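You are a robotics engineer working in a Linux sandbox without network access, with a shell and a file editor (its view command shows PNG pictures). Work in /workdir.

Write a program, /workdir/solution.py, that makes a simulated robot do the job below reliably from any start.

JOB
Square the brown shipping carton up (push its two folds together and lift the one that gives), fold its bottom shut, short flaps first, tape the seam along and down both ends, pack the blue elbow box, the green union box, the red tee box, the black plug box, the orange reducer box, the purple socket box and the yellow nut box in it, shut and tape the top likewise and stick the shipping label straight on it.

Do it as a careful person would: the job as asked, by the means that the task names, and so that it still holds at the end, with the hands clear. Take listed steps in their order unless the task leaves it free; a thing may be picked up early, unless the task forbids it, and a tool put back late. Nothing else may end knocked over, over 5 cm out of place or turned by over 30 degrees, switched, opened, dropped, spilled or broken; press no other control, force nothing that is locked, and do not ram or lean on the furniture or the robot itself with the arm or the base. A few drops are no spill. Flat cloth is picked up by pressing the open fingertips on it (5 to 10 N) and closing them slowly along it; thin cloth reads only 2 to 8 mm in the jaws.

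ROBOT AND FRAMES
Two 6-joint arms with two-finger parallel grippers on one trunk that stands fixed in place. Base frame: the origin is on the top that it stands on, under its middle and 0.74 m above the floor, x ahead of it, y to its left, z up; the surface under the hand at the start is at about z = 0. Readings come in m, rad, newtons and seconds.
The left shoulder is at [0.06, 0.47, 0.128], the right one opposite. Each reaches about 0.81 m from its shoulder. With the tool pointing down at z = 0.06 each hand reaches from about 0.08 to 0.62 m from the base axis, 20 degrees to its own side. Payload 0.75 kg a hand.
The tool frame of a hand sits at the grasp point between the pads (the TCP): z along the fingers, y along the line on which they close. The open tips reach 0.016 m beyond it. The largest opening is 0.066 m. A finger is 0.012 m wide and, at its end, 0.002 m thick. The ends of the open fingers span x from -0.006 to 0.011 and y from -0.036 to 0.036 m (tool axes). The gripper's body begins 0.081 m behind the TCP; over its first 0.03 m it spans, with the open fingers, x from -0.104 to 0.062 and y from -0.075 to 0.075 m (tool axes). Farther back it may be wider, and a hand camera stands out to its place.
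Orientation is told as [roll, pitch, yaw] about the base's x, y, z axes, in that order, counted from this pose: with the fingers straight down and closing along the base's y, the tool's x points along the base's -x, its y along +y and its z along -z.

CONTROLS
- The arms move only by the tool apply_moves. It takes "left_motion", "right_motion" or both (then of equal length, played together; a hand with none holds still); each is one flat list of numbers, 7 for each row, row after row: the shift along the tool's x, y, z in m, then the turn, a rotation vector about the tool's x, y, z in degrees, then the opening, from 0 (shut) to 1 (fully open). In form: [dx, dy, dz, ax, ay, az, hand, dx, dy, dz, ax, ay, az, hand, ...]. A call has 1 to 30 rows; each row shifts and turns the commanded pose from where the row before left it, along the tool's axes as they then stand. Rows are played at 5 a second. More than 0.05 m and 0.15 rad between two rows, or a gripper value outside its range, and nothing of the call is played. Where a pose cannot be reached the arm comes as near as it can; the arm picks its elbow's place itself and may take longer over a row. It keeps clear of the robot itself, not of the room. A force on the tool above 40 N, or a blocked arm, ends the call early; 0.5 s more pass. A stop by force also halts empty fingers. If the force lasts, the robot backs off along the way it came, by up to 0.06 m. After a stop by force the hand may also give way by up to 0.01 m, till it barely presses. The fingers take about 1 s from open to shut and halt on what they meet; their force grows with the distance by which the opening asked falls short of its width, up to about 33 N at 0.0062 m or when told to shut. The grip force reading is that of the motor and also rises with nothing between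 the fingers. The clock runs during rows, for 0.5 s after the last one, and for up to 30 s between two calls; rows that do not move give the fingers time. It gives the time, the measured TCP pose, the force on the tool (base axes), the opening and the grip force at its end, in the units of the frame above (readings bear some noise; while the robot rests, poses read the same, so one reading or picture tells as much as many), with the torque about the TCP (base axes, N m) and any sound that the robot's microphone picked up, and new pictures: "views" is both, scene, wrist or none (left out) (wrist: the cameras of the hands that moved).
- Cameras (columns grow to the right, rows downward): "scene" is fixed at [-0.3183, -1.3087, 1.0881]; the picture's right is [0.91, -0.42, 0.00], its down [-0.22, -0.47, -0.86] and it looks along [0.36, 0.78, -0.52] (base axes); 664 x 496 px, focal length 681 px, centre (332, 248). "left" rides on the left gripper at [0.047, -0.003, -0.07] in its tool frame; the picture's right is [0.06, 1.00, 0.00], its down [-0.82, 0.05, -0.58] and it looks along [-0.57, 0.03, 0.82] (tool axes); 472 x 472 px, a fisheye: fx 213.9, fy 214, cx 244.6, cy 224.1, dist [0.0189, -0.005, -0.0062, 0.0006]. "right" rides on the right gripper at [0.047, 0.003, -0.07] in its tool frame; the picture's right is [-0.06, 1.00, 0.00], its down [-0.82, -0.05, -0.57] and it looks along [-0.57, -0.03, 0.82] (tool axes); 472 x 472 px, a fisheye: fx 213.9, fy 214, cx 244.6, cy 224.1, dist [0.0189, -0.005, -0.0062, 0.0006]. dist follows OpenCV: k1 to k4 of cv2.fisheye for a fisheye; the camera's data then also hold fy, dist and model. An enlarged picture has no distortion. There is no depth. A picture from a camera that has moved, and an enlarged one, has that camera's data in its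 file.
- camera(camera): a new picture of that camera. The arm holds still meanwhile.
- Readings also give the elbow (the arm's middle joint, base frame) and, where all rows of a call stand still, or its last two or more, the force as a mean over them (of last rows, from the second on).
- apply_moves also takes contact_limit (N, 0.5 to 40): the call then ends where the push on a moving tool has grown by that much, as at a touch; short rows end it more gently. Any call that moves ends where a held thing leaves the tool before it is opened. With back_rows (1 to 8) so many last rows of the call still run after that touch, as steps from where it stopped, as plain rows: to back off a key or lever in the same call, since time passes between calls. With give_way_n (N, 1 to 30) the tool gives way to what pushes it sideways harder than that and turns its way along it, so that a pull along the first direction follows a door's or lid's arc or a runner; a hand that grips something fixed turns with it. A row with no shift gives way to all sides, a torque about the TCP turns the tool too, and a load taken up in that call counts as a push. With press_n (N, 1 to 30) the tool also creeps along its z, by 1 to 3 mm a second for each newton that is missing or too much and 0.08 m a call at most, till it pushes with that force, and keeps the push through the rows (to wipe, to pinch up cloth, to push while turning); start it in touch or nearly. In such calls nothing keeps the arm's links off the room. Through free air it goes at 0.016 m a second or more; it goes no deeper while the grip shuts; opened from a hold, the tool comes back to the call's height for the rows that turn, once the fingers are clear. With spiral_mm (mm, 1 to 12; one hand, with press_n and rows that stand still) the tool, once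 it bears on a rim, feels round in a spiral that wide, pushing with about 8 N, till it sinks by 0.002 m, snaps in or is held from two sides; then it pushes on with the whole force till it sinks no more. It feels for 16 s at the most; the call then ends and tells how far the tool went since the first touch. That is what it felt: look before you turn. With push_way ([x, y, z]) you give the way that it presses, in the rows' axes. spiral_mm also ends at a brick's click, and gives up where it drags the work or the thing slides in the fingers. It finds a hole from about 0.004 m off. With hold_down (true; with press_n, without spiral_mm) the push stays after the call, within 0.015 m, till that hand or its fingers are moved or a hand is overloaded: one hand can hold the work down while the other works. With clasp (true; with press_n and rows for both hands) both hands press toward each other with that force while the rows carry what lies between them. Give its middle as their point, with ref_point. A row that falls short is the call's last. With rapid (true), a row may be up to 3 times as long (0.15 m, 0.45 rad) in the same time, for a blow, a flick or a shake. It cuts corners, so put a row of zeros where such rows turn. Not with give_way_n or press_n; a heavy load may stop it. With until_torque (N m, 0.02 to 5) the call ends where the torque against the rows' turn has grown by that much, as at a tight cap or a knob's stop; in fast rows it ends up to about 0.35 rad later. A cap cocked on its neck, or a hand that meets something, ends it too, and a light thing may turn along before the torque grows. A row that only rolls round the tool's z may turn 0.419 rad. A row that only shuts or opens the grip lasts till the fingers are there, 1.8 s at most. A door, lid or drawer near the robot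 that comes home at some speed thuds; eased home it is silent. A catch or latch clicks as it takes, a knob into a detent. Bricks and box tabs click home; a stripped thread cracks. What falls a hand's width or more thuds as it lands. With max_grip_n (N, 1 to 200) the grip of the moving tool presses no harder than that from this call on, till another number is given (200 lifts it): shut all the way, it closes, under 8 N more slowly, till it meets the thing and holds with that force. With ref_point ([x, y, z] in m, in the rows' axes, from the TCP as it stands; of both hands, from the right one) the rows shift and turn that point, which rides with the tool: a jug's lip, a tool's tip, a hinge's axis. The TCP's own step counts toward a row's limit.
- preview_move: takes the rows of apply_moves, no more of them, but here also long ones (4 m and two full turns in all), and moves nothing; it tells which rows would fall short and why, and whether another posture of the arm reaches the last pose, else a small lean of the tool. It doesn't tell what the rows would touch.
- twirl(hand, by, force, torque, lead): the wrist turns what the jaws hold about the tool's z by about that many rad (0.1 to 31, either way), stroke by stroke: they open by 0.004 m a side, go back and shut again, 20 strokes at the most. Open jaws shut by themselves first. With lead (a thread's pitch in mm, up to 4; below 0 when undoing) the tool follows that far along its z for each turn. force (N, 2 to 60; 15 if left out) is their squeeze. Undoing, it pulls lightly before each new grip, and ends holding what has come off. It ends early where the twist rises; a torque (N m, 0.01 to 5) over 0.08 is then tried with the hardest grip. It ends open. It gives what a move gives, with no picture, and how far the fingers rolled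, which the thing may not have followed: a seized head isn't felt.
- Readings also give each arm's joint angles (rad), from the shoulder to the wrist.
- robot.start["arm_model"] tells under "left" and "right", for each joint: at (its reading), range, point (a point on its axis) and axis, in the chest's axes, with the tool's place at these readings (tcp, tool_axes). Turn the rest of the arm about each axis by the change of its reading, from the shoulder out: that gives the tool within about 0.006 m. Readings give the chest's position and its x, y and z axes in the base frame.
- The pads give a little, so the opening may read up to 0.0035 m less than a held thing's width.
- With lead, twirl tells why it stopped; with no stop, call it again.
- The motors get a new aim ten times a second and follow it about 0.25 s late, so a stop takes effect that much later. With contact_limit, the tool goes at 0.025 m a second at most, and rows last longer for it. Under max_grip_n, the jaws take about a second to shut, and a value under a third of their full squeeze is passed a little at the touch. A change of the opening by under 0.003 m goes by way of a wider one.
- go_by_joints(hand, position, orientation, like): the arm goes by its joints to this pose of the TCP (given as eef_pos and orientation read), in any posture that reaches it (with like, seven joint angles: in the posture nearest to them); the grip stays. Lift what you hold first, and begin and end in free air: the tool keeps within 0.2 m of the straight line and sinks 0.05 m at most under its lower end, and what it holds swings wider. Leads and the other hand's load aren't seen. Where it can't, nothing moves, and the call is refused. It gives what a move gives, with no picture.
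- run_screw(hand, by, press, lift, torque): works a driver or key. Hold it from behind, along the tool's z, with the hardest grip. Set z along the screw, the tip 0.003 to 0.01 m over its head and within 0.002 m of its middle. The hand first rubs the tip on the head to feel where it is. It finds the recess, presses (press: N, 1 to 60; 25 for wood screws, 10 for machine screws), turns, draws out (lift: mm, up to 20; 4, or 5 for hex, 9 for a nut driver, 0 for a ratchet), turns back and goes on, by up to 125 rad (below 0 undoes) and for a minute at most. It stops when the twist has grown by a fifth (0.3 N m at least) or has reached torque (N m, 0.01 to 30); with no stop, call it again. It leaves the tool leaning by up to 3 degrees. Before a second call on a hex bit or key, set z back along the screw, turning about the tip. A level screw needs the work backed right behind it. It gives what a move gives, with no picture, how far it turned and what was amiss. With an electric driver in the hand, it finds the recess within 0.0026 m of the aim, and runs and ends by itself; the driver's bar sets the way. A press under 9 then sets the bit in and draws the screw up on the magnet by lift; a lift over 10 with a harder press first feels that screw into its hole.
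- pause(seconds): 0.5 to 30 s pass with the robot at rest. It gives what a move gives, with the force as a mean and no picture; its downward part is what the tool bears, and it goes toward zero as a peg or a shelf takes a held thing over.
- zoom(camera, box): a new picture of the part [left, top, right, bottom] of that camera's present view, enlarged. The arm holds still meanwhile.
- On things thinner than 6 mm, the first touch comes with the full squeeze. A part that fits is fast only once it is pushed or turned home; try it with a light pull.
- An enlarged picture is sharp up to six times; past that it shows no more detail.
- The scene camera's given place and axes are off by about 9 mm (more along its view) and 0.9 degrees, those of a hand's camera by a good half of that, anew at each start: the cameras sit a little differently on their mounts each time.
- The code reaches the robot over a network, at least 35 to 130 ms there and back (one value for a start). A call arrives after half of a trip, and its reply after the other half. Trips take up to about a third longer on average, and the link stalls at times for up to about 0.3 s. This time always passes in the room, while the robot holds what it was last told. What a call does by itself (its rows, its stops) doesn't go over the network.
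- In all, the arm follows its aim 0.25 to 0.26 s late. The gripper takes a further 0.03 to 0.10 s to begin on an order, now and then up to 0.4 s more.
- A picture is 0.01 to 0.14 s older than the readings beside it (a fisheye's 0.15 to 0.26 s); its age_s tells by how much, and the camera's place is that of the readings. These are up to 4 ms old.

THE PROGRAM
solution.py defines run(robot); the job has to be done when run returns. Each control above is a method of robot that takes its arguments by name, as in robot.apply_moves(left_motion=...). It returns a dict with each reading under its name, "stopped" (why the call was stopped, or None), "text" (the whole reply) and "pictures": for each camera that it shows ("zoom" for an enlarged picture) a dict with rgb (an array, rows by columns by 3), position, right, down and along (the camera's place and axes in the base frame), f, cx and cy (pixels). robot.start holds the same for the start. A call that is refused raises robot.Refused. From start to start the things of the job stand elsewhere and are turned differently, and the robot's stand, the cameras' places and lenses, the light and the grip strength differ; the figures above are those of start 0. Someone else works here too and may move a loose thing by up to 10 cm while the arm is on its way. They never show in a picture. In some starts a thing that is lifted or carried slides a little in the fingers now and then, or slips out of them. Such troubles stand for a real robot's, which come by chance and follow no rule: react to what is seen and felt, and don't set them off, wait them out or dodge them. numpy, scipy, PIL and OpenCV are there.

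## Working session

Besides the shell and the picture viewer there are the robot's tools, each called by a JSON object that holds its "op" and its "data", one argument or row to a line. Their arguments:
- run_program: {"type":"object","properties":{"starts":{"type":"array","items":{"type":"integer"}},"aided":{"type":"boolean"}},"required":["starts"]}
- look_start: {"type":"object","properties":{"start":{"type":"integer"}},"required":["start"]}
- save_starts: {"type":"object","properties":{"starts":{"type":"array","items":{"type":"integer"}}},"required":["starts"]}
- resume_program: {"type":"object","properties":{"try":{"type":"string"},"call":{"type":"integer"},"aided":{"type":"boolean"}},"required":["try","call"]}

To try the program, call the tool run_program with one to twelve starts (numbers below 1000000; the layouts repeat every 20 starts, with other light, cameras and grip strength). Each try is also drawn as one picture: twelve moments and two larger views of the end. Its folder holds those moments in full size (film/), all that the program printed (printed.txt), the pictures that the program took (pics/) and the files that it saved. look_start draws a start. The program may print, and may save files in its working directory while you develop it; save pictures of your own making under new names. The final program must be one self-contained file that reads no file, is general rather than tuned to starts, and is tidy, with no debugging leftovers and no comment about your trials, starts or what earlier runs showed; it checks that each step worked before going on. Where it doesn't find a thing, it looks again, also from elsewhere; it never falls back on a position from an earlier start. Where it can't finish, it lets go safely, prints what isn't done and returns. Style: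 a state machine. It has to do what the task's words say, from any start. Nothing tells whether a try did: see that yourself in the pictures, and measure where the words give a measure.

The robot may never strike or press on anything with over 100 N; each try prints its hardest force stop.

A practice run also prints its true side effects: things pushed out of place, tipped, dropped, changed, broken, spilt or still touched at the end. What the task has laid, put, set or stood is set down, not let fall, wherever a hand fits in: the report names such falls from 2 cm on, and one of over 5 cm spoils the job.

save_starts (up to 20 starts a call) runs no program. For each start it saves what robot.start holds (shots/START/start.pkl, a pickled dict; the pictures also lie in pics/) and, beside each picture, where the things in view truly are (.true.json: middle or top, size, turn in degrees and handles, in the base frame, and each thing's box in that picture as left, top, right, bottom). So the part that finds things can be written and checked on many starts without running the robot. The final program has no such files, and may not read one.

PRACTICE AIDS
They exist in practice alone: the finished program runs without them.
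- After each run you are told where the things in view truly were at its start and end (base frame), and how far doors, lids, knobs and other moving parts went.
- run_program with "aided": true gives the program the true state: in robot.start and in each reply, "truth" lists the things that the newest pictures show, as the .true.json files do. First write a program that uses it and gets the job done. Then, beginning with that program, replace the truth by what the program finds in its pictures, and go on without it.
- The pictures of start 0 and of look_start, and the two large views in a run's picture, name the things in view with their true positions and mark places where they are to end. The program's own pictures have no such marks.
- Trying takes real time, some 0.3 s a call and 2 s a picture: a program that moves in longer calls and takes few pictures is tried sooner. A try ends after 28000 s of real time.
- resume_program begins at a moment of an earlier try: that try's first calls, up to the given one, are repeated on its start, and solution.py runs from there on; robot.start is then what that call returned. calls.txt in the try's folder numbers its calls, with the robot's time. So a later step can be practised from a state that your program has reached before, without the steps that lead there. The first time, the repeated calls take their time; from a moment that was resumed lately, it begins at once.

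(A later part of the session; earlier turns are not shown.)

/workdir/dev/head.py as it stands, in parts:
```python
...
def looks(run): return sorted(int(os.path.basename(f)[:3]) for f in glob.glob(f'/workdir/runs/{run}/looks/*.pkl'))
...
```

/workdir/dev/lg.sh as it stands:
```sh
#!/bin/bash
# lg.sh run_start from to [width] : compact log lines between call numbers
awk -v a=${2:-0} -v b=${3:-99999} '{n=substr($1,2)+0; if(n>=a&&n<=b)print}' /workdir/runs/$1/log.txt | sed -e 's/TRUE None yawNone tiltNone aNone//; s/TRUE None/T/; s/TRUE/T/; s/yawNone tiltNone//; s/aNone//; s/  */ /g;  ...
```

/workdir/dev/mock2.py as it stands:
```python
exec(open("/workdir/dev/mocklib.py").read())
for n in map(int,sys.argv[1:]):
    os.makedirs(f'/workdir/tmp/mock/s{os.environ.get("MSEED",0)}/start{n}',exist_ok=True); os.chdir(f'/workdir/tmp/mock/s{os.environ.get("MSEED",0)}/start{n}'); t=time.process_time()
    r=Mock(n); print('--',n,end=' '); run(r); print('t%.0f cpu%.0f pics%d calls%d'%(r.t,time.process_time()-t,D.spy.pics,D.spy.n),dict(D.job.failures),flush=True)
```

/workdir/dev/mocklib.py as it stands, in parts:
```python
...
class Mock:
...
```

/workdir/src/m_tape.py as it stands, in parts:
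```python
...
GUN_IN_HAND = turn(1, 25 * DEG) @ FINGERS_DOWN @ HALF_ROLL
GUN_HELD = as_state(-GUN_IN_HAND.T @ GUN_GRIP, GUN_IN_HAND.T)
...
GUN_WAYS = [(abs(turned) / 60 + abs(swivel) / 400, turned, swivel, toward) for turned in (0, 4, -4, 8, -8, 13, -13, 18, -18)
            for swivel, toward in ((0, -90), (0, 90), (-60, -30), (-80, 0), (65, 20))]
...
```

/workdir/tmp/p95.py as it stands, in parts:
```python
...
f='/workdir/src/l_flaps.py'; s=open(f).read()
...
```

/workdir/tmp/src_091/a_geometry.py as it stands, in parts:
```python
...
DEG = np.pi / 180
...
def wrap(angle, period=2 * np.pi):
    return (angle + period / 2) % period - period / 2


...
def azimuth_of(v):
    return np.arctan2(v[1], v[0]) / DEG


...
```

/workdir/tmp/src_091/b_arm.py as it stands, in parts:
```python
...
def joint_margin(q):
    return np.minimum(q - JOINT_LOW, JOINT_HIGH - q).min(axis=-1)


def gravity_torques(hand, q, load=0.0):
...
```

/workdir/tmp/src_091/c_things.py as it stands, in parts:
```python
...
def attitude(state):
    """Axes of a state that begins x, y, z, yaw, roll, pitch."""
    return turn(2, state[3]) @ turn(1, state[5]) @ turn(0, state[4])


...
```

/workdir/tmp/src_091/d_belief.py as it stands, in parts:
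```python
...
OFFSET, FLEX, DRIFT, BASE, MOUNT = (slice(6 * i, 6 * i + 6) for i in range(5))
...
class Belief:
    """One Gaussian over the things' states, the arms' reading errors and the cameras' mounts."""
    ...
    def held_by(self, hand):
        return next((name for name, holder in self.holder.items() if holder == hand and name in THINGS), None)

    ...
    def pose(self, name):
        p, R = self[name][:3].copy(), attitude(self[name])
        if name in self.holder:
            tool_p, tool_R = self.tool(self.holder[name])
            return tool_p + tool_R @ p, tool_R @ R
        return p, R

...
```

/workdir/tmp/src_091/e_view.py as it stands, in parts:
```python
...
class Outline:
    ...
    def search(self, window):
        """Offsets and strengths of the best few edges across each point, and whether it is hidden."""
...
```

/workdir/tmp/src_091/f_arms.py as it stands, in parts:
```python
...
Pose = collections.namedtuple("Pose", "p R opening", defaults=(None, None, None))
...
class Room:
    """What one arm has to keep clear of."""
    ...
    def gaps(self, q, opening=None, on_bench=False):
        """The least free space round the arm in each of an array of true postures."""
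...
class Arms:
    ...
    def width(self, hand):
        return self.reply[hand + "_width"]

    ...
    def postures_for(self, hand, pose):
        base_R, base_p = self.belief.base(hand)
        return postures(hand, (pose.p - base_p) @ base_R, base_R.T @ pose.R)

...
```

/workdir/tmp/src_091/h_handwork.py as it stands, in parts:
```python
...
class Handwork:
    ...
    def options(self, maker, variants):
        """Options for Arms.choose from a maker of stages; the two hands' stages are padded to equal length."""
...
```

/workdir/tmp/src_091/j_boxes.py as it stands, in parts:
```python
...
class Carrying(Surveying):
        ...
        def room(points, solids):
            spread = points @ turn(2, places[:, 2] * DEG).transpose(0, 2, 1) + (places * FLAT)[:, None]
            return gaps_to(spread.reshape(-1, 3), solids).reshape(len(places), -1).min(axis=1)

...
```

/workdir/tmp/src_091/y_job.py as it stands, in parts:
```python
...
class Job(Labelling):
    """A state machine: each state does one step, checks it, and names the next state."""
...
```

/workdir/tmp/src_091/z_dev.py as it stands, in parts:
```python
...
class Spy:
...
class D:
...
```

```bash
cd /workdir; python3 dev/mont.py tmp/m1.png 4 0.8 runs/091_start41/looks/332_r.jpg runs/091_start41/looks/332_s.jpg runs/091_start41/looks/332_l.jpg runs/091_start41/looks/322_r.jpg runs/091_start46/looks/257_r.jpg runs/091_start46/looks/257_s.jpg runs/091_start46/looks/282_r.jpg runs/091_start46/looks/282_s.jpg; cat dev/mocklib.py | head -60; sed -n 130,188p src/c_things.py
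```

```text
"""kinematic mock: python3 dev/mock2.py start..."""
import sys,os,glob,json,pickle
os.environ['OPENBLAS_NUM_THREADS']='1'
for _f in sorted(glob.glob('/workdir/src/[a-z]_*.py')): exec(compile(open(_f).read(),_f,'exec'))
class Refused(Exception): pass
class Mock:
    mock=1; Refused=Refused
    def __init__(s,n):
        s.number=n; s.start=pickle.load(open(f'/workdir/shots/{n}/start.pkl','rb')); s.q={h:read_joints(s.start,h) for h in HANDS}; s.cmd={h:read_pose(s.start,h) for h in HANDS}; s.o={h:0.066 for h in HANDS}; s.t=0
    def reply(s):
        r={'stopped':None,'text':'heard: rip snap' if D.job.state=='tape' else '','time_s':s.t}
        for h in HANDS:
            q=D.job.arms.aim[h]; p,R=forward(h,q); st=as_state(p,R@FINGERS_DOWN); w=s.o[h]; fn=[f.name for f in traceback.extract_stack()]
            if w<0.001:
                held=D.job.belief.held_by(h)
                w=0.04 if held in BOXES or 'pick_box' in fn and h=='left' else 0 if held=='label' else 0.022 if held=='gun' or 'pick_gun' in fn and h=='right' else 0.003 if 'stand_up' in fn else 0
            r.update({h+'_eef_pos':p,h+'_orientation':st[[4,5,3]],h+'_width':w,h+'_contact_force':[0,-25,0],h+'_joint angles':np.insert(q*([-1,1,1,-1,1,-1] if h=='left' else 1),2,0)})
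        return r
    def apply_moves(s,**k):
        for h in HANDS:
            if h+'_motion' in k:
                m=np.reshape(k[h+'_motion'],(-1,7)); assert len(m)<=30 and np.linalg.norm(m[:,:3],axis=1).max()<=0.05 and np.linalg.norm(m[:,3:6],axis=1).max()*DEG<=0.15; s.o[h]=m[-1,6]*0.066; n=len(m)
        s.t+=n*0.2+0.6; return s.reply()
    def pause(s,seconds): s.t+=seconds; return s.reply()
    def go_by_joints(s,**k): return s.reply()
class Yes(Match):
    def confirms(s,*a,**k): return True
    def tally(s,*a,**k): return 100,100
def mstudy(s,views,**k): D.spy.pics+=len(views); s.unsure.clear(); return Yes()
def msurvey(j):
    n=D.start; T={}; rng=np.random.default_rng(n+100*int(os.environ.get('MSEED',0))); b=j.belief
    for f in glob.glob(f'/workdir/shots/{n}/pics/*.true.json'): T.update({t['name']:t for t in json.load(open(f))['things']})
    for h in HANDS: b[h][:]=rng.normal(size=30)*ARM_SPREAD*0.8
    L=T['shipping label']; y=L['yaw']; b.set('feeder',[*(np.array(L['centre'])+0.026*heading(y+90))[:2],0.0365,y*DEG,0,0],JUST_FOUND)
    g=T.get('red tape gun',dict(centre=[0.4,-0.45,0.029],yaw=rng.uniform(-13,22))); b.set('gun',[*g['centre'],g['yaw']*DEG,0,0],JUST_FOUND)
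    c=T[PRE]; m=np.array(c['centre'])+0.075*heading(c['yaw']); b.set('carton',lying_carton(m,c['yaw']*DEG,2*DEG),np.full(15,0.001))
    far=placed(rim(0.37,0.254,0),place_of(b['carton']))[:,0].max(); b.set('leaflet',[max(0.47,far+0.015,*[t['centre'][0]+0.05 for n_,t in T.items() if n_.endswith('box') and t['centre'][1]<0.25]),0.03,0,0,0,30*DEG],JUST_FOUND)
    for k,name in enumerate(BOXES):
        t=next((t for n_,t in T.items() if n_.startswith(name) and n_.endswith('box')),None)
        if t: b.set(name,[*t['centre'],t['yaw']*DEG,0,0],JUST_FOUND)
    for name in BOXES:
        if name not in b:
            b.set(name,[0.1,0.25,0.018,1,0,0],JUST_FOUND); b[name][[0,1,3]]=j.free_spots(name,[plot(BENCH_MIDDLE,0,0.1,0.1)])[0]*[1,1,DEG]
    j.arms.walls[1]=[.63,.585,.635,.585,.585,.635,.635,.635,.605,.635,.635,.585,.635,.635,.635,.585,.685,.628,.635,.585][n]-0.002
    j.rest(*HANDS)
snap=lambda *a,**k:None
Eyes.look=Eyes.close_up=lambda s,*a,**k:None; Eyes.study=mstudy; Job.survey=msurvey; Job.label_on_feeder=lambda *a:False; Handwork.bear_down=lambda *a,**k:None
exec(open('/workdir/dev/mock_extra.py').read())

def setup(n,place=(0.33,0,-62),upright=False,upper=(0,0,0,0)):
    os.makedirs('/workdir/tmp/mock/x',exist_ok=True); os.chdir('/workdir/tmp/mock/x'); D.start=n; D.spy=Spy(Mock(n)); D.job=j=Job(D.spy); msurvey(j); b=j.belief
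    for h in HANDS: b[h][:]=0
    b.absent.update(BOXES); j.goal_place=np.array(place,float)
    b.set('carton',np.r_[place[:2],ON_BOTTOM if upright else ON_FLAPS,place[2]*DEG,0,0,88*DEG,np.array(upper)*DEG,np.full(4,90*DEG*upright)],np.full(15,1e-3)); return j
def why(j,h,stages,ignore=(),touch=('carton',)):
    a=j.arms; names=[(n,k) for n,ps in stages.items() for k in range(len(ps))]; poses=[p for ps in stages.values() for p in ps]; room=Room(a,h,ignore,touch,other=False); out=[]
    for q in a.postures_for(h,poses[0]):
        path=[q]
        for p in poses[1:]:
            path.append(a.solve(h,p,path[-1]))
BOXES = ("blue", "green", "red", "black", "orange", "purple", "yellow")
BOX_SIZE = np.array([0.06, 0.042, 0.036])
PRINT_AT = np.array([0, -0.006, 0.018])
FEEDER_SIZE, LABEL_ON_FEEDER = np.array([0.117, 0.1065, 0.073]), np.array([0, -0.026, 0.039])
LABEL_WIDTH, LABEL_LENGTH = 0.076, 0.114
ROLL, ROLLER = np.array([0.035, 0.0095, 0]), np.array([0.1415, -0.0495, 0])
ROLLER_RADIUS, GUN_WIDTH = 0.012, 0.058


class Label:
    """A chain of strips along its y, from the middle of the end that is gripped; the state goes on with the bends."""

    STRIPS = 4

    def __init__(self):
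        self.solids = [cuboid(LABEL_WIDTH, LABEL_LENGTH / self.STRIPS, 0.001, "paper")] * self.STRIPS

    def place(self, state):
        axes = attitude(state) @ turn(0, -np.r_[0, np.cumsum(state[6:])])
        along = axes[:, :, 1] * LABEL_LENGTH / self.STRIPS
        return axes, state[:3] + np.cumsum(along, axis=0) - along / 2


MODELS = {name: Rigid((cuboid(*BOX_SIZE, name), (0, 0, 0))) for name in BOXES}
MODELS["black"] = Rigid((cuboid(*BOX_SIZE, "black"), (0, 0, 0)), (cuboid(0.0526, 0.024, 0.0004, "print"), PRINT_AT))
MODELS["carton"] = Carton()
MODELS["left fingers"] = MODELS["right fingers"] = Fingers()
FEEDER_BODY, SHEET = (cuboid(*FEEDER_SIZE, "slate"), (0, 0.0043, 0)), cuboid(LABEL_WIDTH, LABEL_LENGTH, 0.001, "paper")
MODELS["feeder"], MODELS["bare feeder"] = Rigid(FEEDER_BODY, (SHEET, LABEL_ON_FEEDER)), Rigid(FEEDER_BODY)
MODELS["label"] = Label()
MODELS["leaflet"] = Rigid((cuboid(0.1, 0.42, 0.302, "", False), (0.05, 0, 0.156)),
                          (cuboid(0.001, 0.099, 0.067, "card"), (-0.001, -0.1025, 0.0505)),
                          (cuboid(0.001, 0.08, 0.045, "card", False), (-0.001, 0.1, 0.055)),
                          (cuboid(0.001, 0.05, 0.035, "card", False), (-0.001, 0.151, 0.224)))
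MODELS["gun"] = Rigid((cuboid(0.131, 0.022, 0.032, "red"), (-0.088, -0.017, 0)),
                      (cylinder(0.053, 0.048, "tape"), ROLL),
                      (cylinder(0.037, 0.054, "red"), ROLL),
                      (cylinder(ROLLER_RADIUS + 0.001, 0.049, "tape", 12), ROLLER),
                      (cylinder(ROLLER_RADIUS - 0.001, 0.052, "black", 12), ROLLER))

THINGS = ("carton", "gun", "feeder", "leaflet", *BOXES, "label", "bare feeder")
MASS = {"gun": 0.35, **dict.fromkeys(BOXES, 0.05)}
CARRIED_BALLS = {name: np.array([[-0.013, 0, 0, 0.029], [0.013, 0, 0, 0.029]]) for name in BOXES}
CARRIED_BALLS["label"] = np.array([[0, 0.03, 0.008, 0.04], [0, 0.08, -0.006, 0.045]])
CARRIED_BALLS["gun"] = np.array([[-0.138, -0.017, 0, 0.02], [-0.1, -0.017, 0, 0.02],
                                 *([*(ROLL + 0.024 * heading(azimuth)), 0.038] for azimuth in range(0, 360, 72)),
                                 [0.1, -0.025, 0, 0.028], *([*ROLLER[:2], z, 0.013] for z in (-0.016, 0.016))])


def fixture(centre, size, lean=0.0):
    return cuboid(*size, ""), turn(1, lean), np.array(centre, float)


POLE = [fixture((-0.082, 0, 0.36), (0.042, 0.042, 0.68), -0.273), fixture((0, 0, 0.045), (0.09, 0.09, 0.09))]
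ARM_BASE = {h: [fixture(SHOULDER[h] - 0.043 * Z, (0.1, 0.1, 0.17)), fixture(SHOULDER[h] - 0.11 * Z, (0.19, 0.19, 0.036)),
                fixture(SHOULDER[h] - [0.14, 0, 0.088], (0.14, 0.11, 0.08))] for h in HANDS}
FIXTURES = POLE + ARM_BASE["left"] + ARM_BASE["right"]
```

View /workdir/tmp/m1.png

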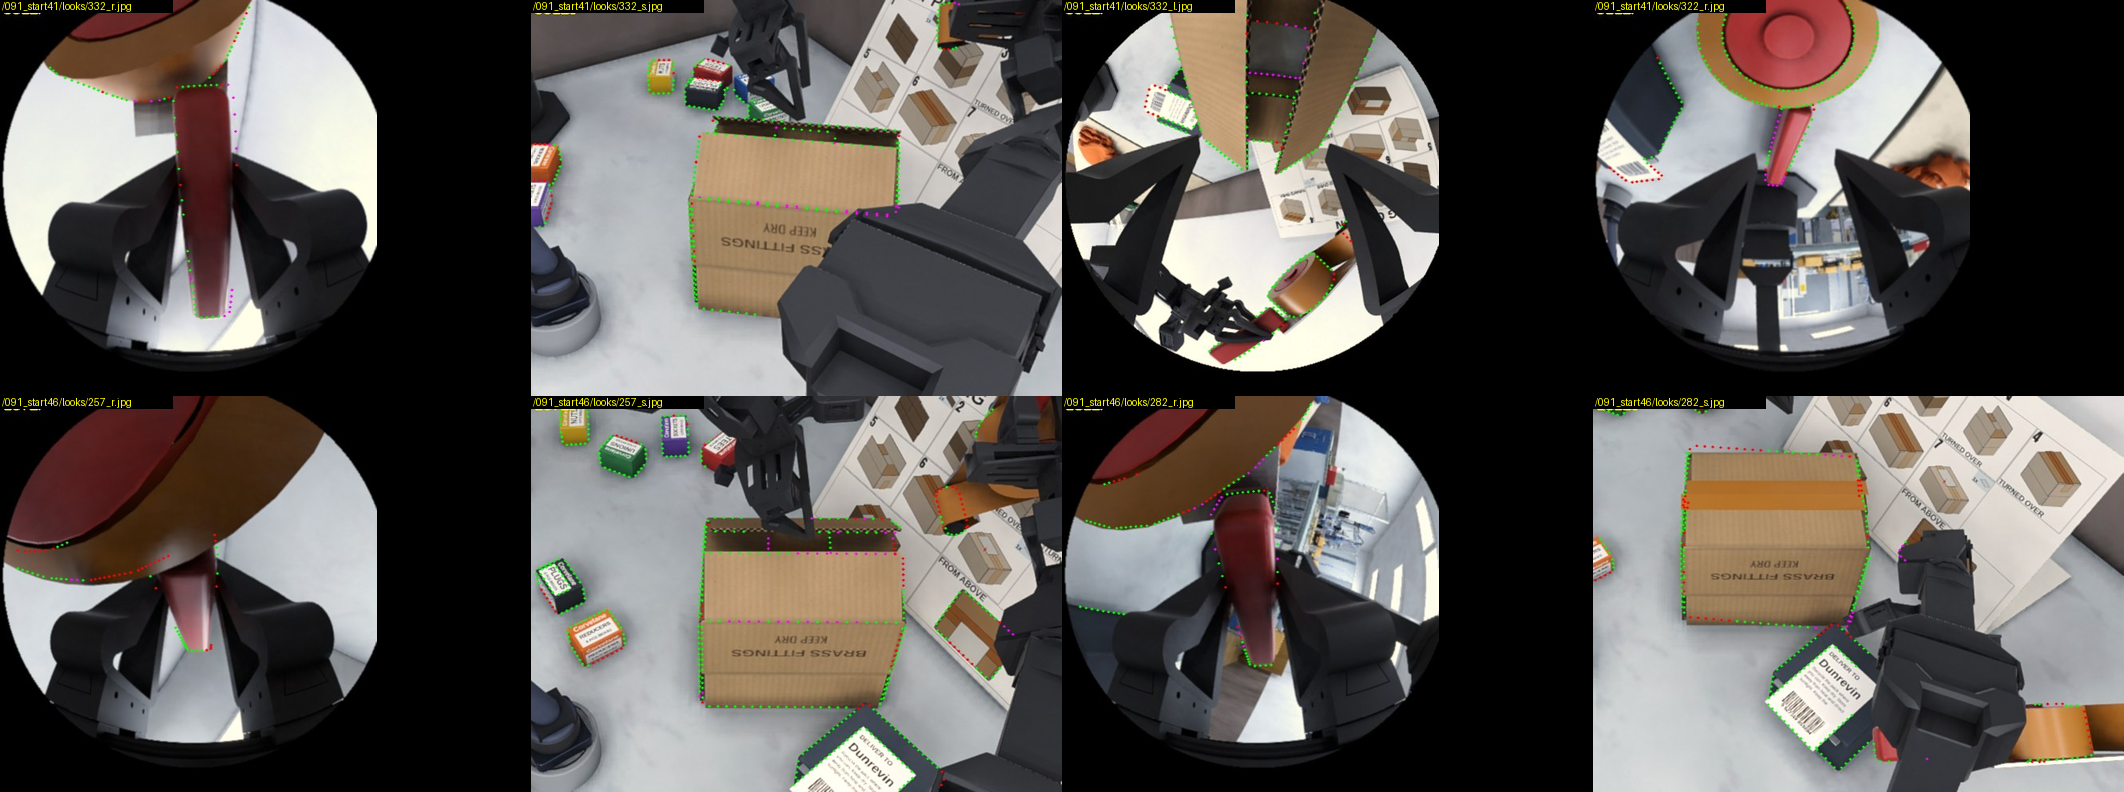

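```bash
cd /workdir; sed -n 60,100p dev/mocklib.py; cat > dev/ck.py <<'E'
exec(open('/workdir/dev/mocklib.py').read())
def load(run,ck):
    n=int(run.split('start')[1]); os.makedirs('/workdir/tmp/mock/x',exist_ok=True); os.chdir('/workdir/tmp/mock/x'); D.start=n%20; D.spy=Spy(Mock(n%20)); D.job=job=Job(D.spy)
    _,_,j,a,e,b,whole=pickle.load(open(f'/workdir/runs/{run}/ck_{ck}.pkl','rb'))
    job.__dict__.update(j); job.arms.__dict__.update(a); job.eyes.__dict__.update(e); job.belief.__dict__.update(b); job.eyes.stowed=job.packed
    return job
def detail(j,h,poses,ignore=(),touch=()):
    a=j.arms; room=Room(a,h,ignore,touch,other=False); out=[]
    for path in a.postures_for(h,Pose(np.array([p.p for p in poses]),np.array([p.R for p in poses]))):
        q=path-j.belief[h][OFFSET]; op=np.array([p.opening or 0 for p in poses]); op=np.maximum(op,a.width(h)) if j.belief.held_by(h) else op
        g=room.gaps(path,op,on_bench=True); jm=joint_margin(q)
        out.append('jm%.2f@%d el%.2f tq%.1f wr%.2f dq%.1f gap%.3f@%d'%(jm.min(),jm.argmin(),q[:,2].min(),gravity_torques(h,q,0.35)[:,1].max(),np.abs(path[:,4]).min(),np.abs(np.diff(path,axis=0)).max(initial=0),g.min(),g.argmin()))
    return out
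E
cat > tmp/g1.py <<'E'
exec(open('/workdir/dev/ck.py').read())
print(GUN_HELD[:3],GUN_HELD[3:]/DEG)
for run,ck in (('091_start46','284_return_gun'),('091_start41','333_return_gun')):
    j=load(run,ck); b=j.belief; print(run,b['gun'][:3],b['gun'][3:]/DEG,'home',j.gun_home[0],azimuth_of(j.gun_home[1][:,0]),'walls',j.arms.walls,'feeder',b['feeder'][:4])
    ways = GUN_WAYS + [(1 + abs(turned) / 60, turned, 0, None) for turned in (0, 8, -8, 18, -18)]
    for c,poses,v in j.options(j.gun_return,{'right':ways})['right']:
        if v[0] in (0,18,-18): print(v,' | '.join(d for d in detail(j,'right',poses,touch=['gun']) if float(d[2:d.index('@')])>-0.5))
E
python3 tmp/g1.py
```

```text
            path.append(a.solve(h,p,path[-1]))
            if path[-1] is None: break
        if path[-1] is None: out.append('lost@%s%d'%names[len(path)-1]); continue
        P=np.array(path); m=np.minimum(P-JOINT_LOW,JOINT_HIGH-P); m[:,2]=np.minimum(m[:,2],P[:,2]-0.3); m=np.column_stack([m,np.abs(P[:,4])-0.06]); i,k=np.unravel_index(m.argmin(),m.shape)
        g=room.gaps(P,np.array([p.opening or 0 for p in poses]),True); out.append('m%.2f j%d@%s%d g%d@%s%d'%(m.min(),k,*names[i],g.min()*1000,*names[g.argmin()]))
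    return ' | '.join(out) or 'out of reach'
def loadck(run,name):
    n=int(run.split('start')[1]); f=sorted(glob.glob(f'/workdir/runs/{run}/ck_*{name}*.pkl'))[0]
    os.makedirs('/workdir/tmp/mock/x',exist_ok=True); os.chdir('/workdir/tmp/mock/x'); D.start=n; D.spy=Spy(Mock(n%20)); D.job=job=Job(D.spy)
    _,_,j,a,e,b,whole=pickle.load(open(f,'rb')); job.__dict__.update(j); job.arms.__dict__.update(a); job.eyes.__dict__.update(e); job.belief.__dict__.update(b); job.eyes.stowed=job.packed
    return job
def show(j):
    for n in j.belief.things():
        if n in THINGS: print(n,mm(j.belief.pose(n)[0]),(j.belief[n][3:6]/DEG).round(),end='; ')
    print('walls',j.arms.walls)
Taping.tape_cover=lambda s,v:[1,1,1]
def worst(j,h,q,opening,ignore=(),touch=('carton',)):
    room=Room(j.arms,h,ignore,touch,other=False); b=j.belief
    names=['base']*(6+len(POLE))+['keep']*len(j.arms.keep_out)+[(n,i) for n in b.things() if n not in b.holder and n not in ignore for i in range(len(MODELS[n].solids)) if (n,i) not in ignore]
    balls=room.balls(q,opening); c,r=balls[...,:3],balls[...,3]
    g=distance_outside(np.abs(c@room.axes-room.origins).reshape(*r.shape,-1,3)-room.halves)-r[...,None]; g[:,:UPPER_BALLS,:3]=1; g[:,FINGERS,room.touched]=g[:,LOAD,room.touched]=1
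    i,k,s=np.unravel_index(g.argmin(),g.shape); return 'pose%d ball%d %s %d'%(i,k,names[s],g.min()*1000)
def why2(j,h,stages,ignore=(),touch=('carton',)):
    a=j.arms; names=[(n,k) for n,ps in stages.items() for k in range(len(ps))]; poses=[p for ps in stages.values() for p in ps]; room=Room(a,h,ignore,touch,other=False); out=[]
    op=np.array([p.opening or 0 for p in poses]); op=np.maximum(op,a.width(h)) if j.belief.held_by(h) else op
    for P in a.postures_for(h,Pose(np.array([p.p for p in poses]),np.array([p.R for p in poses]))):
        m=np.minimum(P-JOINT_LOW,JOINT_HIGH-P); m[:,2]=np.minimum(m[:,2],P[:,2]-0.3); m=np.column_stack([m,np.abs(P[:,4])-0.06]); i,k=np.unravel_index(m.argmin(),m.shape)
        g=room.gaps(P,op,True); out.append('m%.2f j%d@%s%d step%.1f g%d@%s%d (%s)'%(m.min(),k,*names[i],np.abs(np.diff(P,axis=0)).max(),g.min()*1000,*names[g.argmin()],worst(j,h,P,op,ignore,touch)))
    return ' | '.join(out) or 'out of reach '+str([names[k] for k,p in enumerate(poses) if not a.postures_for(h,p)])
[ 0.047 -0.017 -0.027] [  0. 180.  25.]
091_start46 [ 0.067 -0.017 -0.005] [ -0.821 180.814   5.867] home [ 0.363 -0.389  0.029] 0.6247463731556573 walls [0.665 0.64 ] feeder [ 0.266 -0.24   0.037 -1.454]
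[0, 0, -90] jm0.01@4 el2.14 tq4.9 wr0.94 dq5.9 gap0.029@2 | jm-0.05@11 el2.14 tq4.9 wr0.94 dq0.4 gap0.029@2
[0, 0, 90] jm0.23@5 el2.01 tq6.0 wr0.94 dq0.4 gap-0.017@1 | jm-0.05@11 el2.01 tq6.0 wr0.94 dq6.0 gap-0.017@1
[0, -60, -30] jm0.23@8 el2.10 tq5.0 wr0.89 dq0.4 gap-0.038@5 | jm-0.05@11 el2.10 tq5.0 wr0.89 dq0.4 gap-0.038@5
[0, -80, 0] jm0.23@8 el1.93 tq5.3 wr0.86 dq0.5 gap-0.028@6 | jm-0.05@11 el1.93 tq5.4 wr0.86 dq0.5 gap-0.028@6
[0, 65, 20] jm0.00@7 el1.72 tq6.4 wr0.91 dq5.9 gap0.009@0 | jm-0.26@0 el1.72 tq6.4 wr0.91 dq6.2 gap0.009@0
[18, 0, -90] jm-0.06@5 el2.12 tq5.8 wr0.94 dq0.4 gap0.030@1 | jm-0.09@11 el2.12 tq5.8 wr0.94 dq6.0 gap0.030@1
[18, 0, 90] jm-0.06@5 el2.13 tq5.1 wr0.94 dq5.9 gap-0.013@1 | jm-0.09@11 el2.13 tq5.2 wr0.94 dq0.4 gap-0.013@1
[18, -60, -30] jm-0.06@8 el1.93 tq5.1 wr0.91 dq5.9 gap-0.010@5 | jm-0.17@0 el1.93 tq5.1 wr0.91 dq6.2 gap-0.010@5
[18, -80, 0] jm-0.06@8 el1.76 tq5.9 wr0.88 dq5.8 gap-0.041@5 | jm-0.23@0 el1.76 tq5.9 wr0.88 dq6.2 gap-0.041@5
[18, 65, 20] jm-0.06@8 el1.89 tq5.7 wr0.89 dq0.4 gap0.010@5 | jm-0.09@11 el1.89 tq5.7 wr0.89 dq0.4 gap0.010@5
[-18, 0, -90] jm0.14@3 el2.14 tq4.5 wr0.86 dq5.8 gap0.001@1 | jm-0.01@11 el2.14 tq4.5 wr0.86 dq0.5 gap0.001@1
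[-18, 0, 90] jm0.14@0 el1.81 tq6.7 wr0.93 dq0.4 gap-0.007@1 | jm-0.20@0 el1.81 tq6.7 wr0.93 dq6.1 gap-0.007@1
[-18, -60, -30] jm0.53@1 el2.14 tq5.3 wr0.86 dq0.4 gap-0.035@6 | jm-0.01@11 el2.14 tq5.3 wr0.86 dq0.4 gap-0.035@6
[-18, -80, 0] jm0.57@8 el2.10 tq5.7 wr0.85 dq0.5 gap-0.047@6 | jm-0.01@11 el2.10 tq5.7 wr0.85 dq0.5 gap-0.047@6
[-18, 65, 20] jm-0.11@0 el1.57 tq6.9 wr0.93 dq5.9 gap-0.016@0 | jm-0.45@0 el1.57 tq6.9 wr0.93 dq6.2 gap-0.016@0
[0, 0, None] jm-0.10@0 el0.69 tq9.1 wr1.26 dq0.4 gap-0.034@0 | jm-0.44@0 el0.69 tq9.1 wr1.26 dq0.4 gap-0.034@0
[18, 0, None] jm-0.14@0 el0.60 tq9.3 wr1.27 dq0.4 gap-0.040@0 | jm-0.49@0 el0.60 tq9.3 wr1.27 dq0.4 gap-0.040@0
[-18, 0, None] jm-0.01@0 el0.87 tq8.6 wr1.22 dq0.3 gap-0.012@0 | jm-0.35@0 el0.87 tq8.7 wr1.22 dq0.3 gap-0.012@0
091_start41 [ 0.061 -0.016  0.018] [ -0.604 181.168 -20.329] home [ 0.347 -0.466  0.029] -4.851412108034453 walls [0.665 0.592] feeder [ 0.322 -0.285  0.037 -1.306]
[0, 0, -90] jm0.09@11 el2.60 tq3.7 wr0.42 dq5.4 gap-0.031@4 | jm-0.01@11 el2.60 tq3.7 wr0.42 dq5.5 gap-0.031@4
[0, 0, 90] jm0.09@11 el2.47 tq4.0 wr0.42 dq0.6 gap-0.030@5 | jm-0.01@11 el2.47 tq3.9 wr0.42 dq0.6 gap-0.030@5
[0, -60, -30] jm0.09@11 el2.11 tq4.1 wr0.42 dq0.9 gap-0.030@8 | jm-0.01@11 el2.11 tq4.1 wr0.42 dq5.9 gap-0.030@8
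[0, -80, 0] jm0.09@11 el1.84 tq5.0 wr0.42 dq1.1 gap-0.036@5 | jm-0.02@0 el1.84 tq4.9 wr0.42 dq6.0 gap-0.036@5
[0, 65, 20] jm0.09@11 el1.94 tq4.5 wr0.42 dq5.2 gap-0.030@8 | jm-0.01@11 el1.94 tq4.4 wr0.42 dq5.9 gap-0.030@8
[18, 0, -90] jm0.38@5 el2.37 tq4.7 wr0.45 dq0.5 gap-0.012@5 | jm0.13@11 el2.37 tq4.7 wr0.45 dq0.5 gap-0.012@5
[18, 0, 90] jm0.12@4 el2.59 tq3.0 wr0.45 dq5.3 gap-0.036@1 | jm0.13@11 el2.59 tq2.9 wr0.45 dq5.4 gap-0.036@1
[18, -60, -30] jm0.22@7 el1.99 tq3.8 wr0.42 dq5.2 gap-0.029@7 | jm-0.05@4 el1.99 tq3.7 wr0.42 dq5.9 gap-0.029@7
[18, -80, 0] jm0.23@0 el1.74 tq5.0 wr0.45 dq4.9 gap-0.023@7 | jm-0.19@0 el1.74 tq4.9 wr0.45 dq6.0 gap-0.023@7
[18, 65, 20] jm0.38@8 el2.05 tq5.2 wr0.45 dq0.7 gap-0.012@8 | jm0.05@4 el2.05 tq5.1 wr0.45 dq5.9 gap-0.012@8
[-18, 0, -90] jm0.14@4 el2.58 tq2.8 wr0.39 dq5.4 gap-0.042@1 | jm0.16@4 el2.58 tq2.7 wr0.39 dq5.6 gap-0.042@1
[-18, 0, 90] jm0.38@5 el2.25 tq5.0 wr0.53 dq0.5 gap-0.024@1 | jm0.04@0 el2.25 tq4.9 wr0.53 dq0.5 gap-0.024@1
[-18, -60, -30] jm0.38@8 el2.21 tq4.9 wr0.53 dq0.5 gap-0.036@5 | jm0.07@3 el2.21 tq4.8 wr0.53 dq6.0 gap-0.036@5
[-18, -80, 0] jm0.38@8 el1.94 tq5.6 wr0.53 dq0.7 gap-0.031@6 | jm-0.03@4 el1.94 tq5.6 wr0.53 dq6.0 gap-0.031@6
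[-18, 65, 20] jm-0.07@7 el1.83 tq5.0 wr0.41 dq5.2 gap-0.030@7 | jm-0.09@0 el1.83 tq5.0 wr0.41 dq6.0 gap-0.030@7
[0, 0, None] jm-0.08@1 el0.91 tq8.6 wr1.23 dq0.3 gap-0.029@0 | jm-0.40@0 el0.91 tq8.5 wr1.23 dq0.3 gap-0.029@0
[18, 0, None] jm0.02@0 el0.90 tq8.6 wr1.23 dq0.3 gap-0.023@0 | jm-0.40@0 el0.90 tq8.5 wr1.23 dq0.3 gap-0.023@0
[-18, 0, None] jm0.06@0 el1.00 tq8.3 wr1.21 dq0.3 gap-0.016@0 | jm-0.35@0 el1.00 tq8.2 wr1.21 dq0.3 gap-0.016@0
```

```bash
cd /workdir; cat > tmp/piv.py <<'E'
exec(open('/workdir/dev/head.py').read())
for d in sorted(glob.glob(f'/workdir/runs/{sys.argv[1]}_start*')):
    run=os.path.basename(d); log=open(d+'/log.txt').read().split('\n'); out=[]
    ways={int(l.split()[0][1:]):re.search(r'\[[^\]]*\]',l).group(0) for l in log if re.search(r' go r [-0-9.]+ \[-?\d+, -?\d+, (-?\d+|None)\]',l)}
    grasp=[l.split()[-1] for l in log if ' grasp ' in l]
    last=None
    for n in looks(run):
        bd,vs,a,k,_,truth=pickle.load(open(f'{d}/looks/{n:03d}.pkl','rb')); b=Belief(); b.__dict__.update(bd)
        t=truth.get('red tape gun')
        if 'gun' in b.holder and t:
            R=b.hand_pose('right')[1] if hasattr(b,'hand_pose') else b.pose('gun')[1]@attitude(b['gun']).T
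            h=R.T@(np.array(t['handles'][0])-t['centre']); h0=GUN_IN_HAND.T@[-0.093,-0.017,0]
            piv=np.degrees(wrap(np.arctan2(h[2],h[0])-np.arctan2(h0[2],h0[0])))
            w=max(k for k in ways if k<=n)
            if w!=last: out.append('\n    '+ways[w]); last=w
            out.append('#%d:%.0f(b%.0f)'%(n,piv,25-b['gun'][5]/DEG))
    print(run,grasp,' '.join(out))
E
python3 tmp/piv.py 091; python3 tmp/piv.py 084 | head -70
```

```text
091_start40 ['31.0', '30.9'] 
    [-18, 0, -90] #279:1(b0) #286:3(b1) 
    [0, 0, 90] #303:8(b3) #305:8(b7) 
    [-18, 0, -90] #551:1(b0) #558:3(b0) 
    [0, 0, 90] #575:11(b4) #577:11(b10)
091_start41 ['22.0'] 
    [18, 0, -90] #332:46(b0)
091_start42 ['26.3', '26.9', '26.9', '27.1'] 
    [13, 0, -90] #249:27(b0) 
    [0, 0, -90] #255:27(b26) 
    [13, 0, -90] #290:2(b0) #297:5(b1) 
    [4, 0, -90] #314:17(b7) #317:17(b16) 
    [8, 0, -90] #562:14(b0) #567:16(b13) 
    [0, 0, -90] #603:3(b0) #610:6(b2) 
    [13, 0, -90] #627:13(b6)
091_start43 ['27.5', '27.3'] 
    [18, 65, 20] #238:10(b0) #242:9(b8) #249:13(b8) 
    [-18, 0, 90] #266:12(b12) #268:12(b11) 
    [-4, -60, -30] #615:1(b0) #622:6(b-0) 
    [-18, -60, -30] #638:21(b6) 
    [-18, 0, 90] #640:21(b20) #645:30(b20) 
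    [13, 0, -90] #647:29(b29) #653:38(b29) 
    [8, 0, -90] #655:38(b38) #658:38(b38) #660:38(b38)
091_start44 ['26.3', '26.3'] 
    [-18, -60, -30] #170:2(b0) #177:4(b1) 
    [-18, -60, -30] #193:10(b5) 
    [-4, -80, 0] #226:1(b0) #233:4(b0) 
    [-18, -60, -30] #251:9(b4)
091_start45 ['32.8', '33.0', '32.9', '33.0'] 
    [18, 0, -90] #301:4(b0) #308:6(b4) 
    [18, 0, -90] #325:12(b7) #327:12(b12) 
    [0, 0, -90] #624:4(b0) #631:8(b2) 
    [18, 0, -90] #648:11(b7) #650:11(b10) 
    [0, 0, -90] #682:3(b0) #689:7(b1) 
    [18, 0, -90] #706:12(b7) 
    [0, 0, -90] #738:1(b0) #745:5(b-0) 
    [18, 0, -90] #762:11(b5) #764:11(b11)
091_start46 ['25.4'] 
    [-8, 0, 90] #257:7(b0) #265:8(b6) 
    [-18, 0, 90] #282:20(b8) #284:20(b19)
091_start48 ['26.2'] 
    [-18, -60, -30] #255:7(b0) #263:10(b7) 
    [-13, -60, -30] #279:18(b10) #281:18(b19)
091_start49 ['32.8', '33.1', '33.1'] 
    [-4, 0, 90] #239:7(b0) #246:8(b6) 
    [-4, 0, 90] #263:14(b9) #265:14(b14) 
    [-18, 0, -90] #518:1(b0) #525:5(b0) 
    [-4, 0, 90] #542:2(b5) #544:2(b2) 
    [-18, 0, -90] #576:3(b0) #583:8(b3) 
    [-8, 0, 90] #600:15(b9) #602:15(b14)
091_start51 [] 
091_start58 ['33.5', '33.4'] 
    [-18, -60, -30] #275:1(b0) #282:4(b-0) 
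    [-4, -80, 0] #298:7(b3) 
    [-8, -60, -30] #551:1(b0) #558:4(b-0) 
    [-8, -80, 0] #574:8(b2)
091_start59 ['32.5', '33.1'] 
    [13, 65, 20] #222:5(b0) #229:7(b4) 
    [18, 65, 20] #246:8(b7) #248:8(b8) 
    [0, 65, 20] #521:1(b0) #528:7(b0) 
    [18, 65, 20] #544:13(b7)
084_start20 [] 
    [-18, 0, -90] #305:2(b0) 
    [-18, 0, -90] #326:2(b1) 
    [-8, 0, -90] #556:2(b0) 
    [-18, 0, -90] #576:3(b1)
084_start21 [] 
084_start22 [] 
    [13, 0, -90] #264:1(b0) 
    [13, 0, -90] #286:8(b1) #288:8(b7) 
    [0, 0, -90] #543:1(b0) 
    [13, 0, -90] #565:6(b0) #567:6(b5)
084_start23 [] 
    [18, 65, 20] #290:2(b0) 
    [-18, -60, -30] #311:-8(b1) #313:-8(b6) 
    [-18, -60, -30] #331:2(b0) #333:2(b1) 
    [-8, -60, -30] #622:3(b0) 
    [-18, 0, 90] #656:10(b0) #662:13(b10) #664:14(b13)
084_start30 [] 
    [-13, 0, 90] #223:4(b0) 
    [-13, 0, 90] #245:13(b4) #248:13(b12) 
    [0, 0, 90] #482:3(b0) 
    [-13, 0, 90] #504:17(b1) #507:17(b15)
084_start31 [] 
    [13, 65, 20] #242:3(b0) 
    [4, 0, -90] #265:8(b3) 
    [8, 65, 20] #497:3(b0) 
    [8, 0, -90] #525:18(b2) #528:17(b17) #530:17(b17) 
    [4, 65, 20] #554:2(b0)
084_start32 [] 
    [18, 0, -90] #220:0(b0) 
    [18, 0, -90] #242:4(b-0) #244:4(b4) 
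    [0, 0, -90] #527:0(b0)
084_start33 [] 
    [-4, -60, -30] #229:2(b0) 
    [-18, -60, -30] #250:5(b1) #252:6(b6) 
    [0, -60, -30] #510:2(b0) 
    [-18, -60, -30] #531:9(b0) 
    [-18, -60, -30] #533:8(b9) #536:9(b9) #538:9(b9)
084_start34 [] 
    [-18, 0, 90] #278:2(b0) 
    [18, 0, -90] #300:5(b2) #302:6(b5) 
    [8, 0, -90] #534:0(b0) 
    [18, 0, -90] #556:6(b-0) #558:6(b5)
084_start35 [] 
    [18, 0, 90] #181:3(b0) 
    [18, 0, 90] #202:8(b2)
084_start38 [] 
    [-18, -60, -30] #267:6(b0) 
    [-8, -80, 0] #290:9(b5) 
    [-4, -60, -30] #537:5(b0) 
    [-4, 0, 90] #556:14(b4) #562:18(b15) 
    [-8, -60, -30] #586:4(b0) 
    [-4, 0, 90] #603:15(b4) #609:21(b15) #611:21(b21) 
    [-8, -60, -30] #636:8(b0) 
    [-4, 0, 90] #652:18(b7) #656:22(b18) 
    [-8, -60, -30] #681:6(b0) 
    [-8, -80, 0] #697:14(b5) 
    [-4, 0, 90] #699:14(b15) #706:82(b15)
084_start39 [] 
    [13, 65, 20] #207:8(b0) 
    [13, 0, -90] #229:16(b7) #235:21(b16) #237:20(b17) 
    [0, 65, 20] #596:2(b0)
```

```bash
cd /workdir; dev/lg.sh 091_start41 194 230 150 | grep -v "look\|carton \[" | head -24; cat > tmp/pops.py <<'E'
import sys,glob,re,numpy as np,os
for d in sorted(sum([glob.glob(f'/workdir/runs/{r}_start*') for r in sys.argv[1:]],[])):
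    if not os.path.exists(d+'/ft.txt'): continue
    ft={}
    for l in open(d+'/ft.txt'):
        v=np.array(l.split(),float)
        if v[1]: ft[int(v[0])]=v
    out=[];state=''
    for l in open(d+'/log.txt'):
        w=l.split()
        if '=====' in l: state=w[3]
        if state!='square' or len(w)<3: continue
        n=int(w[0][1:])
        if 'STOP' in l and n in ft: out.append('STOP%s'%ft[n][15:18].round().astype(int))
        if w[2] in('meet','push','lift') and n in ft:
            lag=re.search(r'r\[([^\]]*)\]',l).group(1).split(); a=re.search(r' a(-?\d+)',l)
            f=ft[n][15:18]
            if w[2]=='meet': out.append('\n     q%.1f,%.1f,%.1f'%(ft[n][4],ft[n][5],ft[n][7]))
            out.append('%s F%d,%d lag%s,%s'%(w[2][0],f[1],f[2],lag[1],lag[2])+(' => a%s'%(a and a.group(1)) if w[2]=='lift' else ' |'))
    print(os.path.basename(d),' '.join(out))
E
python3 tmp/pops.py 091 084
```

```text
#194 t346 push r[1 0 8] w0 T [274 135 6] yaw-98.0 tilt0 a2 
#194 t346 ===== square cpu 37 pics 72 real 470
#194 t346 go l 0.75 q[-0.1 -0.5 2.5 2.2 -1. -1.4] r 0.98 q[1.2 0.2 1.6 -0. 0.8 0. ]
#201 t354 go l -0.09 [True] q[-0.1 -0.1 2.3 2.4 -1.1 0.5] r 0.82 [True] q[1. 0.1 2.1 0.5 0.4 -2.4]
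#206 t361 found black [397 341 18] [844. -0. -0.]
#207 t366 down l[0 0 5] w0 r[1 -1 2] w0 T [274 135 6] yaw-98.0 tilt0 a2 
#208 t367 l[-1 0 2] w0 r[1 -1 2] w0 T [274 135 6] yaw-98.0 tilt0 a2 
#209 t370 meet r[0 -4 -4] w0 T [275 142 6] yaw-99.0 tilt0 a2 
#210 t371 push r[1 -10 -9] w0 T [278 148 6] yaw-98.0 tilt0 a2 
#211 t374 lift r[2 -9 -7] w0 T [278 152 27] yaw-98.0 tilt0 a18 
#213 t374 found black [399 356 18] [851. -0. -0.]
#214 t380 raise r[4 -1 11] w0 T [286 196 76] yaw-99.0 tilt1 a73 
#215 t381 brace r[3 -1 11] w0 T [286 208 80] yaw-99.0 tilt1 a84 
#216 t386 over l[-1 2 -2] w0 T [280 172 158] yaw-98.0 tilt48 a132 
#217 t388 farther l[3 10 -2] w0 T [280 165 163] yaw-99.0 tilt53 a135 
#219 t395 back l[1 4 0] w0 T [287 209 80] yaw-99.0 tilt1 a84 
#220 t397 away r[-1 1 -1] w0 T [284 192 76] yaw-99.0 tilt1 a71 
#221 t398 brace r[-1 -1 0] w0 T [286 207 80] yaw-99.0 tilt1 a84 
#222 t403 over l[0 2 -2] w0 T [280 172 160] yaw-100.0 tilt48 a131 
#223 t405 farther l[3 6 1] w0 T [282 162 167] yaw-100.0 tilt57 a135 
#225 t441 back l[-1 2 0] w0 T [286 205 79] yaw-98.0 tilt0 a87 
#226 t443 away r[0 0 -1] w0 T [286 205 79] yaw-98.0 tilt0 a87 
#230 t448 leave l[-1 2 0] w0 r[0 0 1] w0 T [286 205 78] yaw-98.0 tilt0 a87 
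#230 t448 go l 0.84 q[-0.2 -0.6 2. 2.7 -1.5 -2.1] r 0.96 q[1.3 0.5 0.8 -0. 1.3 0. ]
084_start20 
     q0.7,1.3,1.0 m F-11,3 lag-2,-2 | p F-17,0 lag-10,-5 | p F-23,1 lag-17,-7 | p F-24,0 lag-20,-7 | l F-12,-2 lag-15,3 => a23
084_start21 
     q0.2,2.3,0.2 m F-11,3 lag-1,-2 | p F-33,8 lag-11,-10 | l F-24,-7 lag-13,-13 => a2 STOP[1 4 5]
084_start22 
     q0.6,1.6,0.7 m F-12,3 lag-2,-1 | p F-22,1 lag-11,-5 | p F-22,2 lag-13,-6 | l F-11,-7 lag-10,-1 => a19
084_start23 
     q0.4,1.9,0.6 m F-10,2 lag-1,-1 | p F-17,0 lag-8,-5 | p F-22,1 lag-11,-7 | l F-12,-6 lag-8,-3 => a20
084_start30 
     q0.6,1.6,1.0 m F-8,2 lag0,-1 | p F-13,2 lag-8,-4 | p F-21,1 lag-18,-7 | p F-23,0 lag-20,-8 | l F-11,-4 lag-14,2 => a23
084_start31 
     q0.2,2.3,-0.3 m F-9,4 lag-1,1 | p F-23,5 lag-9,-5 | l F-10,-7 lag-7,-3 => a19
084_start32 
     q0.6,1.6,0.7 m F-11,1 lag-2,-1 | p F-20,1 lag-12,-5 | p F-24,1 lag-15,-7 | l F-12,-5 lag-11,0 => a20
084_start33 
     q0.4,1.9,0.7 m F-10,4 lag-2,0 | p F-21,2 lag-13,-4 | p F-24,2 lag-15,-5 | l F-12,-7 lag-12,0 => a20
084_start34 
     q0.6,1.5,0.8 m F-15,2 lag-4,-3 | p F-25,0 lag-14,-8 | l F-15,-6 lag-15,-3 => a2 
     q0.6,1.5,0.8 m F-12,2 lag-3,-4 | p F-25,1 lag-13,-8 | l F-16,-6 lag-15,-3 => a2 
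     q0.6,1.5,0.8 m F-14,3 lag-3,-2 | p F-26,1 lag-14,-7 | l F-11,-5 lag-10,0 => a21
084_start35 
     q-0.1,2.7,0.1 m F-8,0 lag0,-1 | p F-22,2 lag-7,-7 | l F-13,-7 lag-6,-6 => a18
084_start38 
     q0.6,1.6,0.7 m F-12,2 lag-1,-1 | p F-24,2 lag-11,-6 | l F-10,-6 lag-10,-2 => a16
084_start39 
     q0.2,2.2,0.6 m F-7,2 lag0,0 | p F-19,1 lag-9,-5 | p F-23,2 lag-12,-6 | l F-13,-6 lag-9,-3 => a19
091_start40 
     q0.6,1.5,1.0 m F-10,1 lag0,-3 | p F-17,1 lag-8,-5 | p F-23,0 lag-15,-7 | p F-24,1 lag-17,-7 | l F-10,-5 lag-13,1 => a23
091_start41 
     q0.2,2.2,0.2 m F-17,6 lag-4,-4 | STOP[ 0 -1  0] 
     q0.2,2.2,0.2 m F-19,6 lag-4,-3 | p F-36,8 lag-14,-11 | l F-30,-7 lag-17,-15 => a2 
     q0.2,2.2,0.2 m F-9,3 lag0,0 | STOP[ 1 -1  2] 
     q0.2,2.2,-0.3 m F-15,2 lag-4,-5 | p F-30,3 lag-12,-11 | l F-26,-7 lag-14,-13 => a2 
     q0.2,2.2,-0.3 m F-12,2 lag-3,-3 | p F-32,4 lag-12,-9 | l F-25,-8 lag-14,-13 => a2 
     q0.2,2.2,-0.3 m F-16,4 lag-3,-3 | STOP[-2 -4 -1] 
     q0.3,2.1,0.3 m F-21,6 lag-4,-3 | STOP[ 2 -1  2] 
     q0.3,2.1,0.3 m F-16,2 lag-4,-4 | p F-32,7 lag-10,-9 | l F-20,-5 lag-9,-7 => a18
091_start42 
     q0.7,1.4,0.9 m F-12,2 lag-1,0 | p F-19,1 lag-8,-4 | p F-22,1 lag-14,-5 | p F-24,1 lag-18,-6 | l F-10,-6 lag-14,1 => a22
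091_start43 
     q0.4,2.0,0.5 m F-17,5 lag-4,-1 | p F-34,6 lag-15,-7 | l F-22,-5 lag-13,-2 => a19
091_start44 
     q0.2,2.2,0.7 m F-6,3 lag-1,-1 | p F-15,0 lag-11,-4 | p F-20,-6 lag-17,-7 | p F-24,-7 lag-19,-7 | l F-19,-3 lag-14,-1 => a22
091_start45 
     q0.6,1.5,0.8 m F-10,2 lag-2,-2 | p F-22,1 lag-13,-7 | p F-25,2 lag-15,-8 | l F-10,-5 lag-11,1 => a21
091_start46 
     q0.5,1.7,0.7 m F-14,4 lag-3,-1 | p F-27,3 lag-14,-6 | l F-13,-6 lag-12,-2 => a19
091_start48 
     q0.6,1.5,1.0 m F-9,2 lag-2,-2 | p F-15,0 lag-10,-4 | p F-23,2 lag-18,-6 | p F-23,0 lag-19,-6 | l F-12,-3 lag-14,3 => a24
091_start49 
     q0.5,1.7,0.8 m F-11,4 lag-3,-1 | p F-21,2 lag-12,-5 | p F-23,1 lag-15,-6 | l F-11,-6 lag-12,-1 => a20
091_start51 
     q0.1,2.4,-0.3 m F-9,2 lag0,0 | p F-20,2 lag-6,-5 | l F-11,-7 lag-4,-5 => a18
091_start58 
     q0.6,1.6,0.7 m F-14,2 lag-3,-3 | p F-26,1 lag-13,-8 | l F-17,-6 lag-15,-4 => a2 
     q0.6,1.6,0.7 m F-12,1 lag-3,-3 | p F-26,2 lag-13,-9 | l F-16,-6 lag-15,-5 => a2 
     q0.6,1.6,0.7 m F-16,3 lag-3,-3 | p F-29,4 lag-14,-8 | l F-13,-5 lag-11,-2 => a20
091_start59 
     q0.2,2.2,0.6 m F-7,3 lag-1,-1 | p F-18,2 lag-9,-5 | p F-21,2 lag-12,-6 | l F-13,-6 lag-9,-3 => a19
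```

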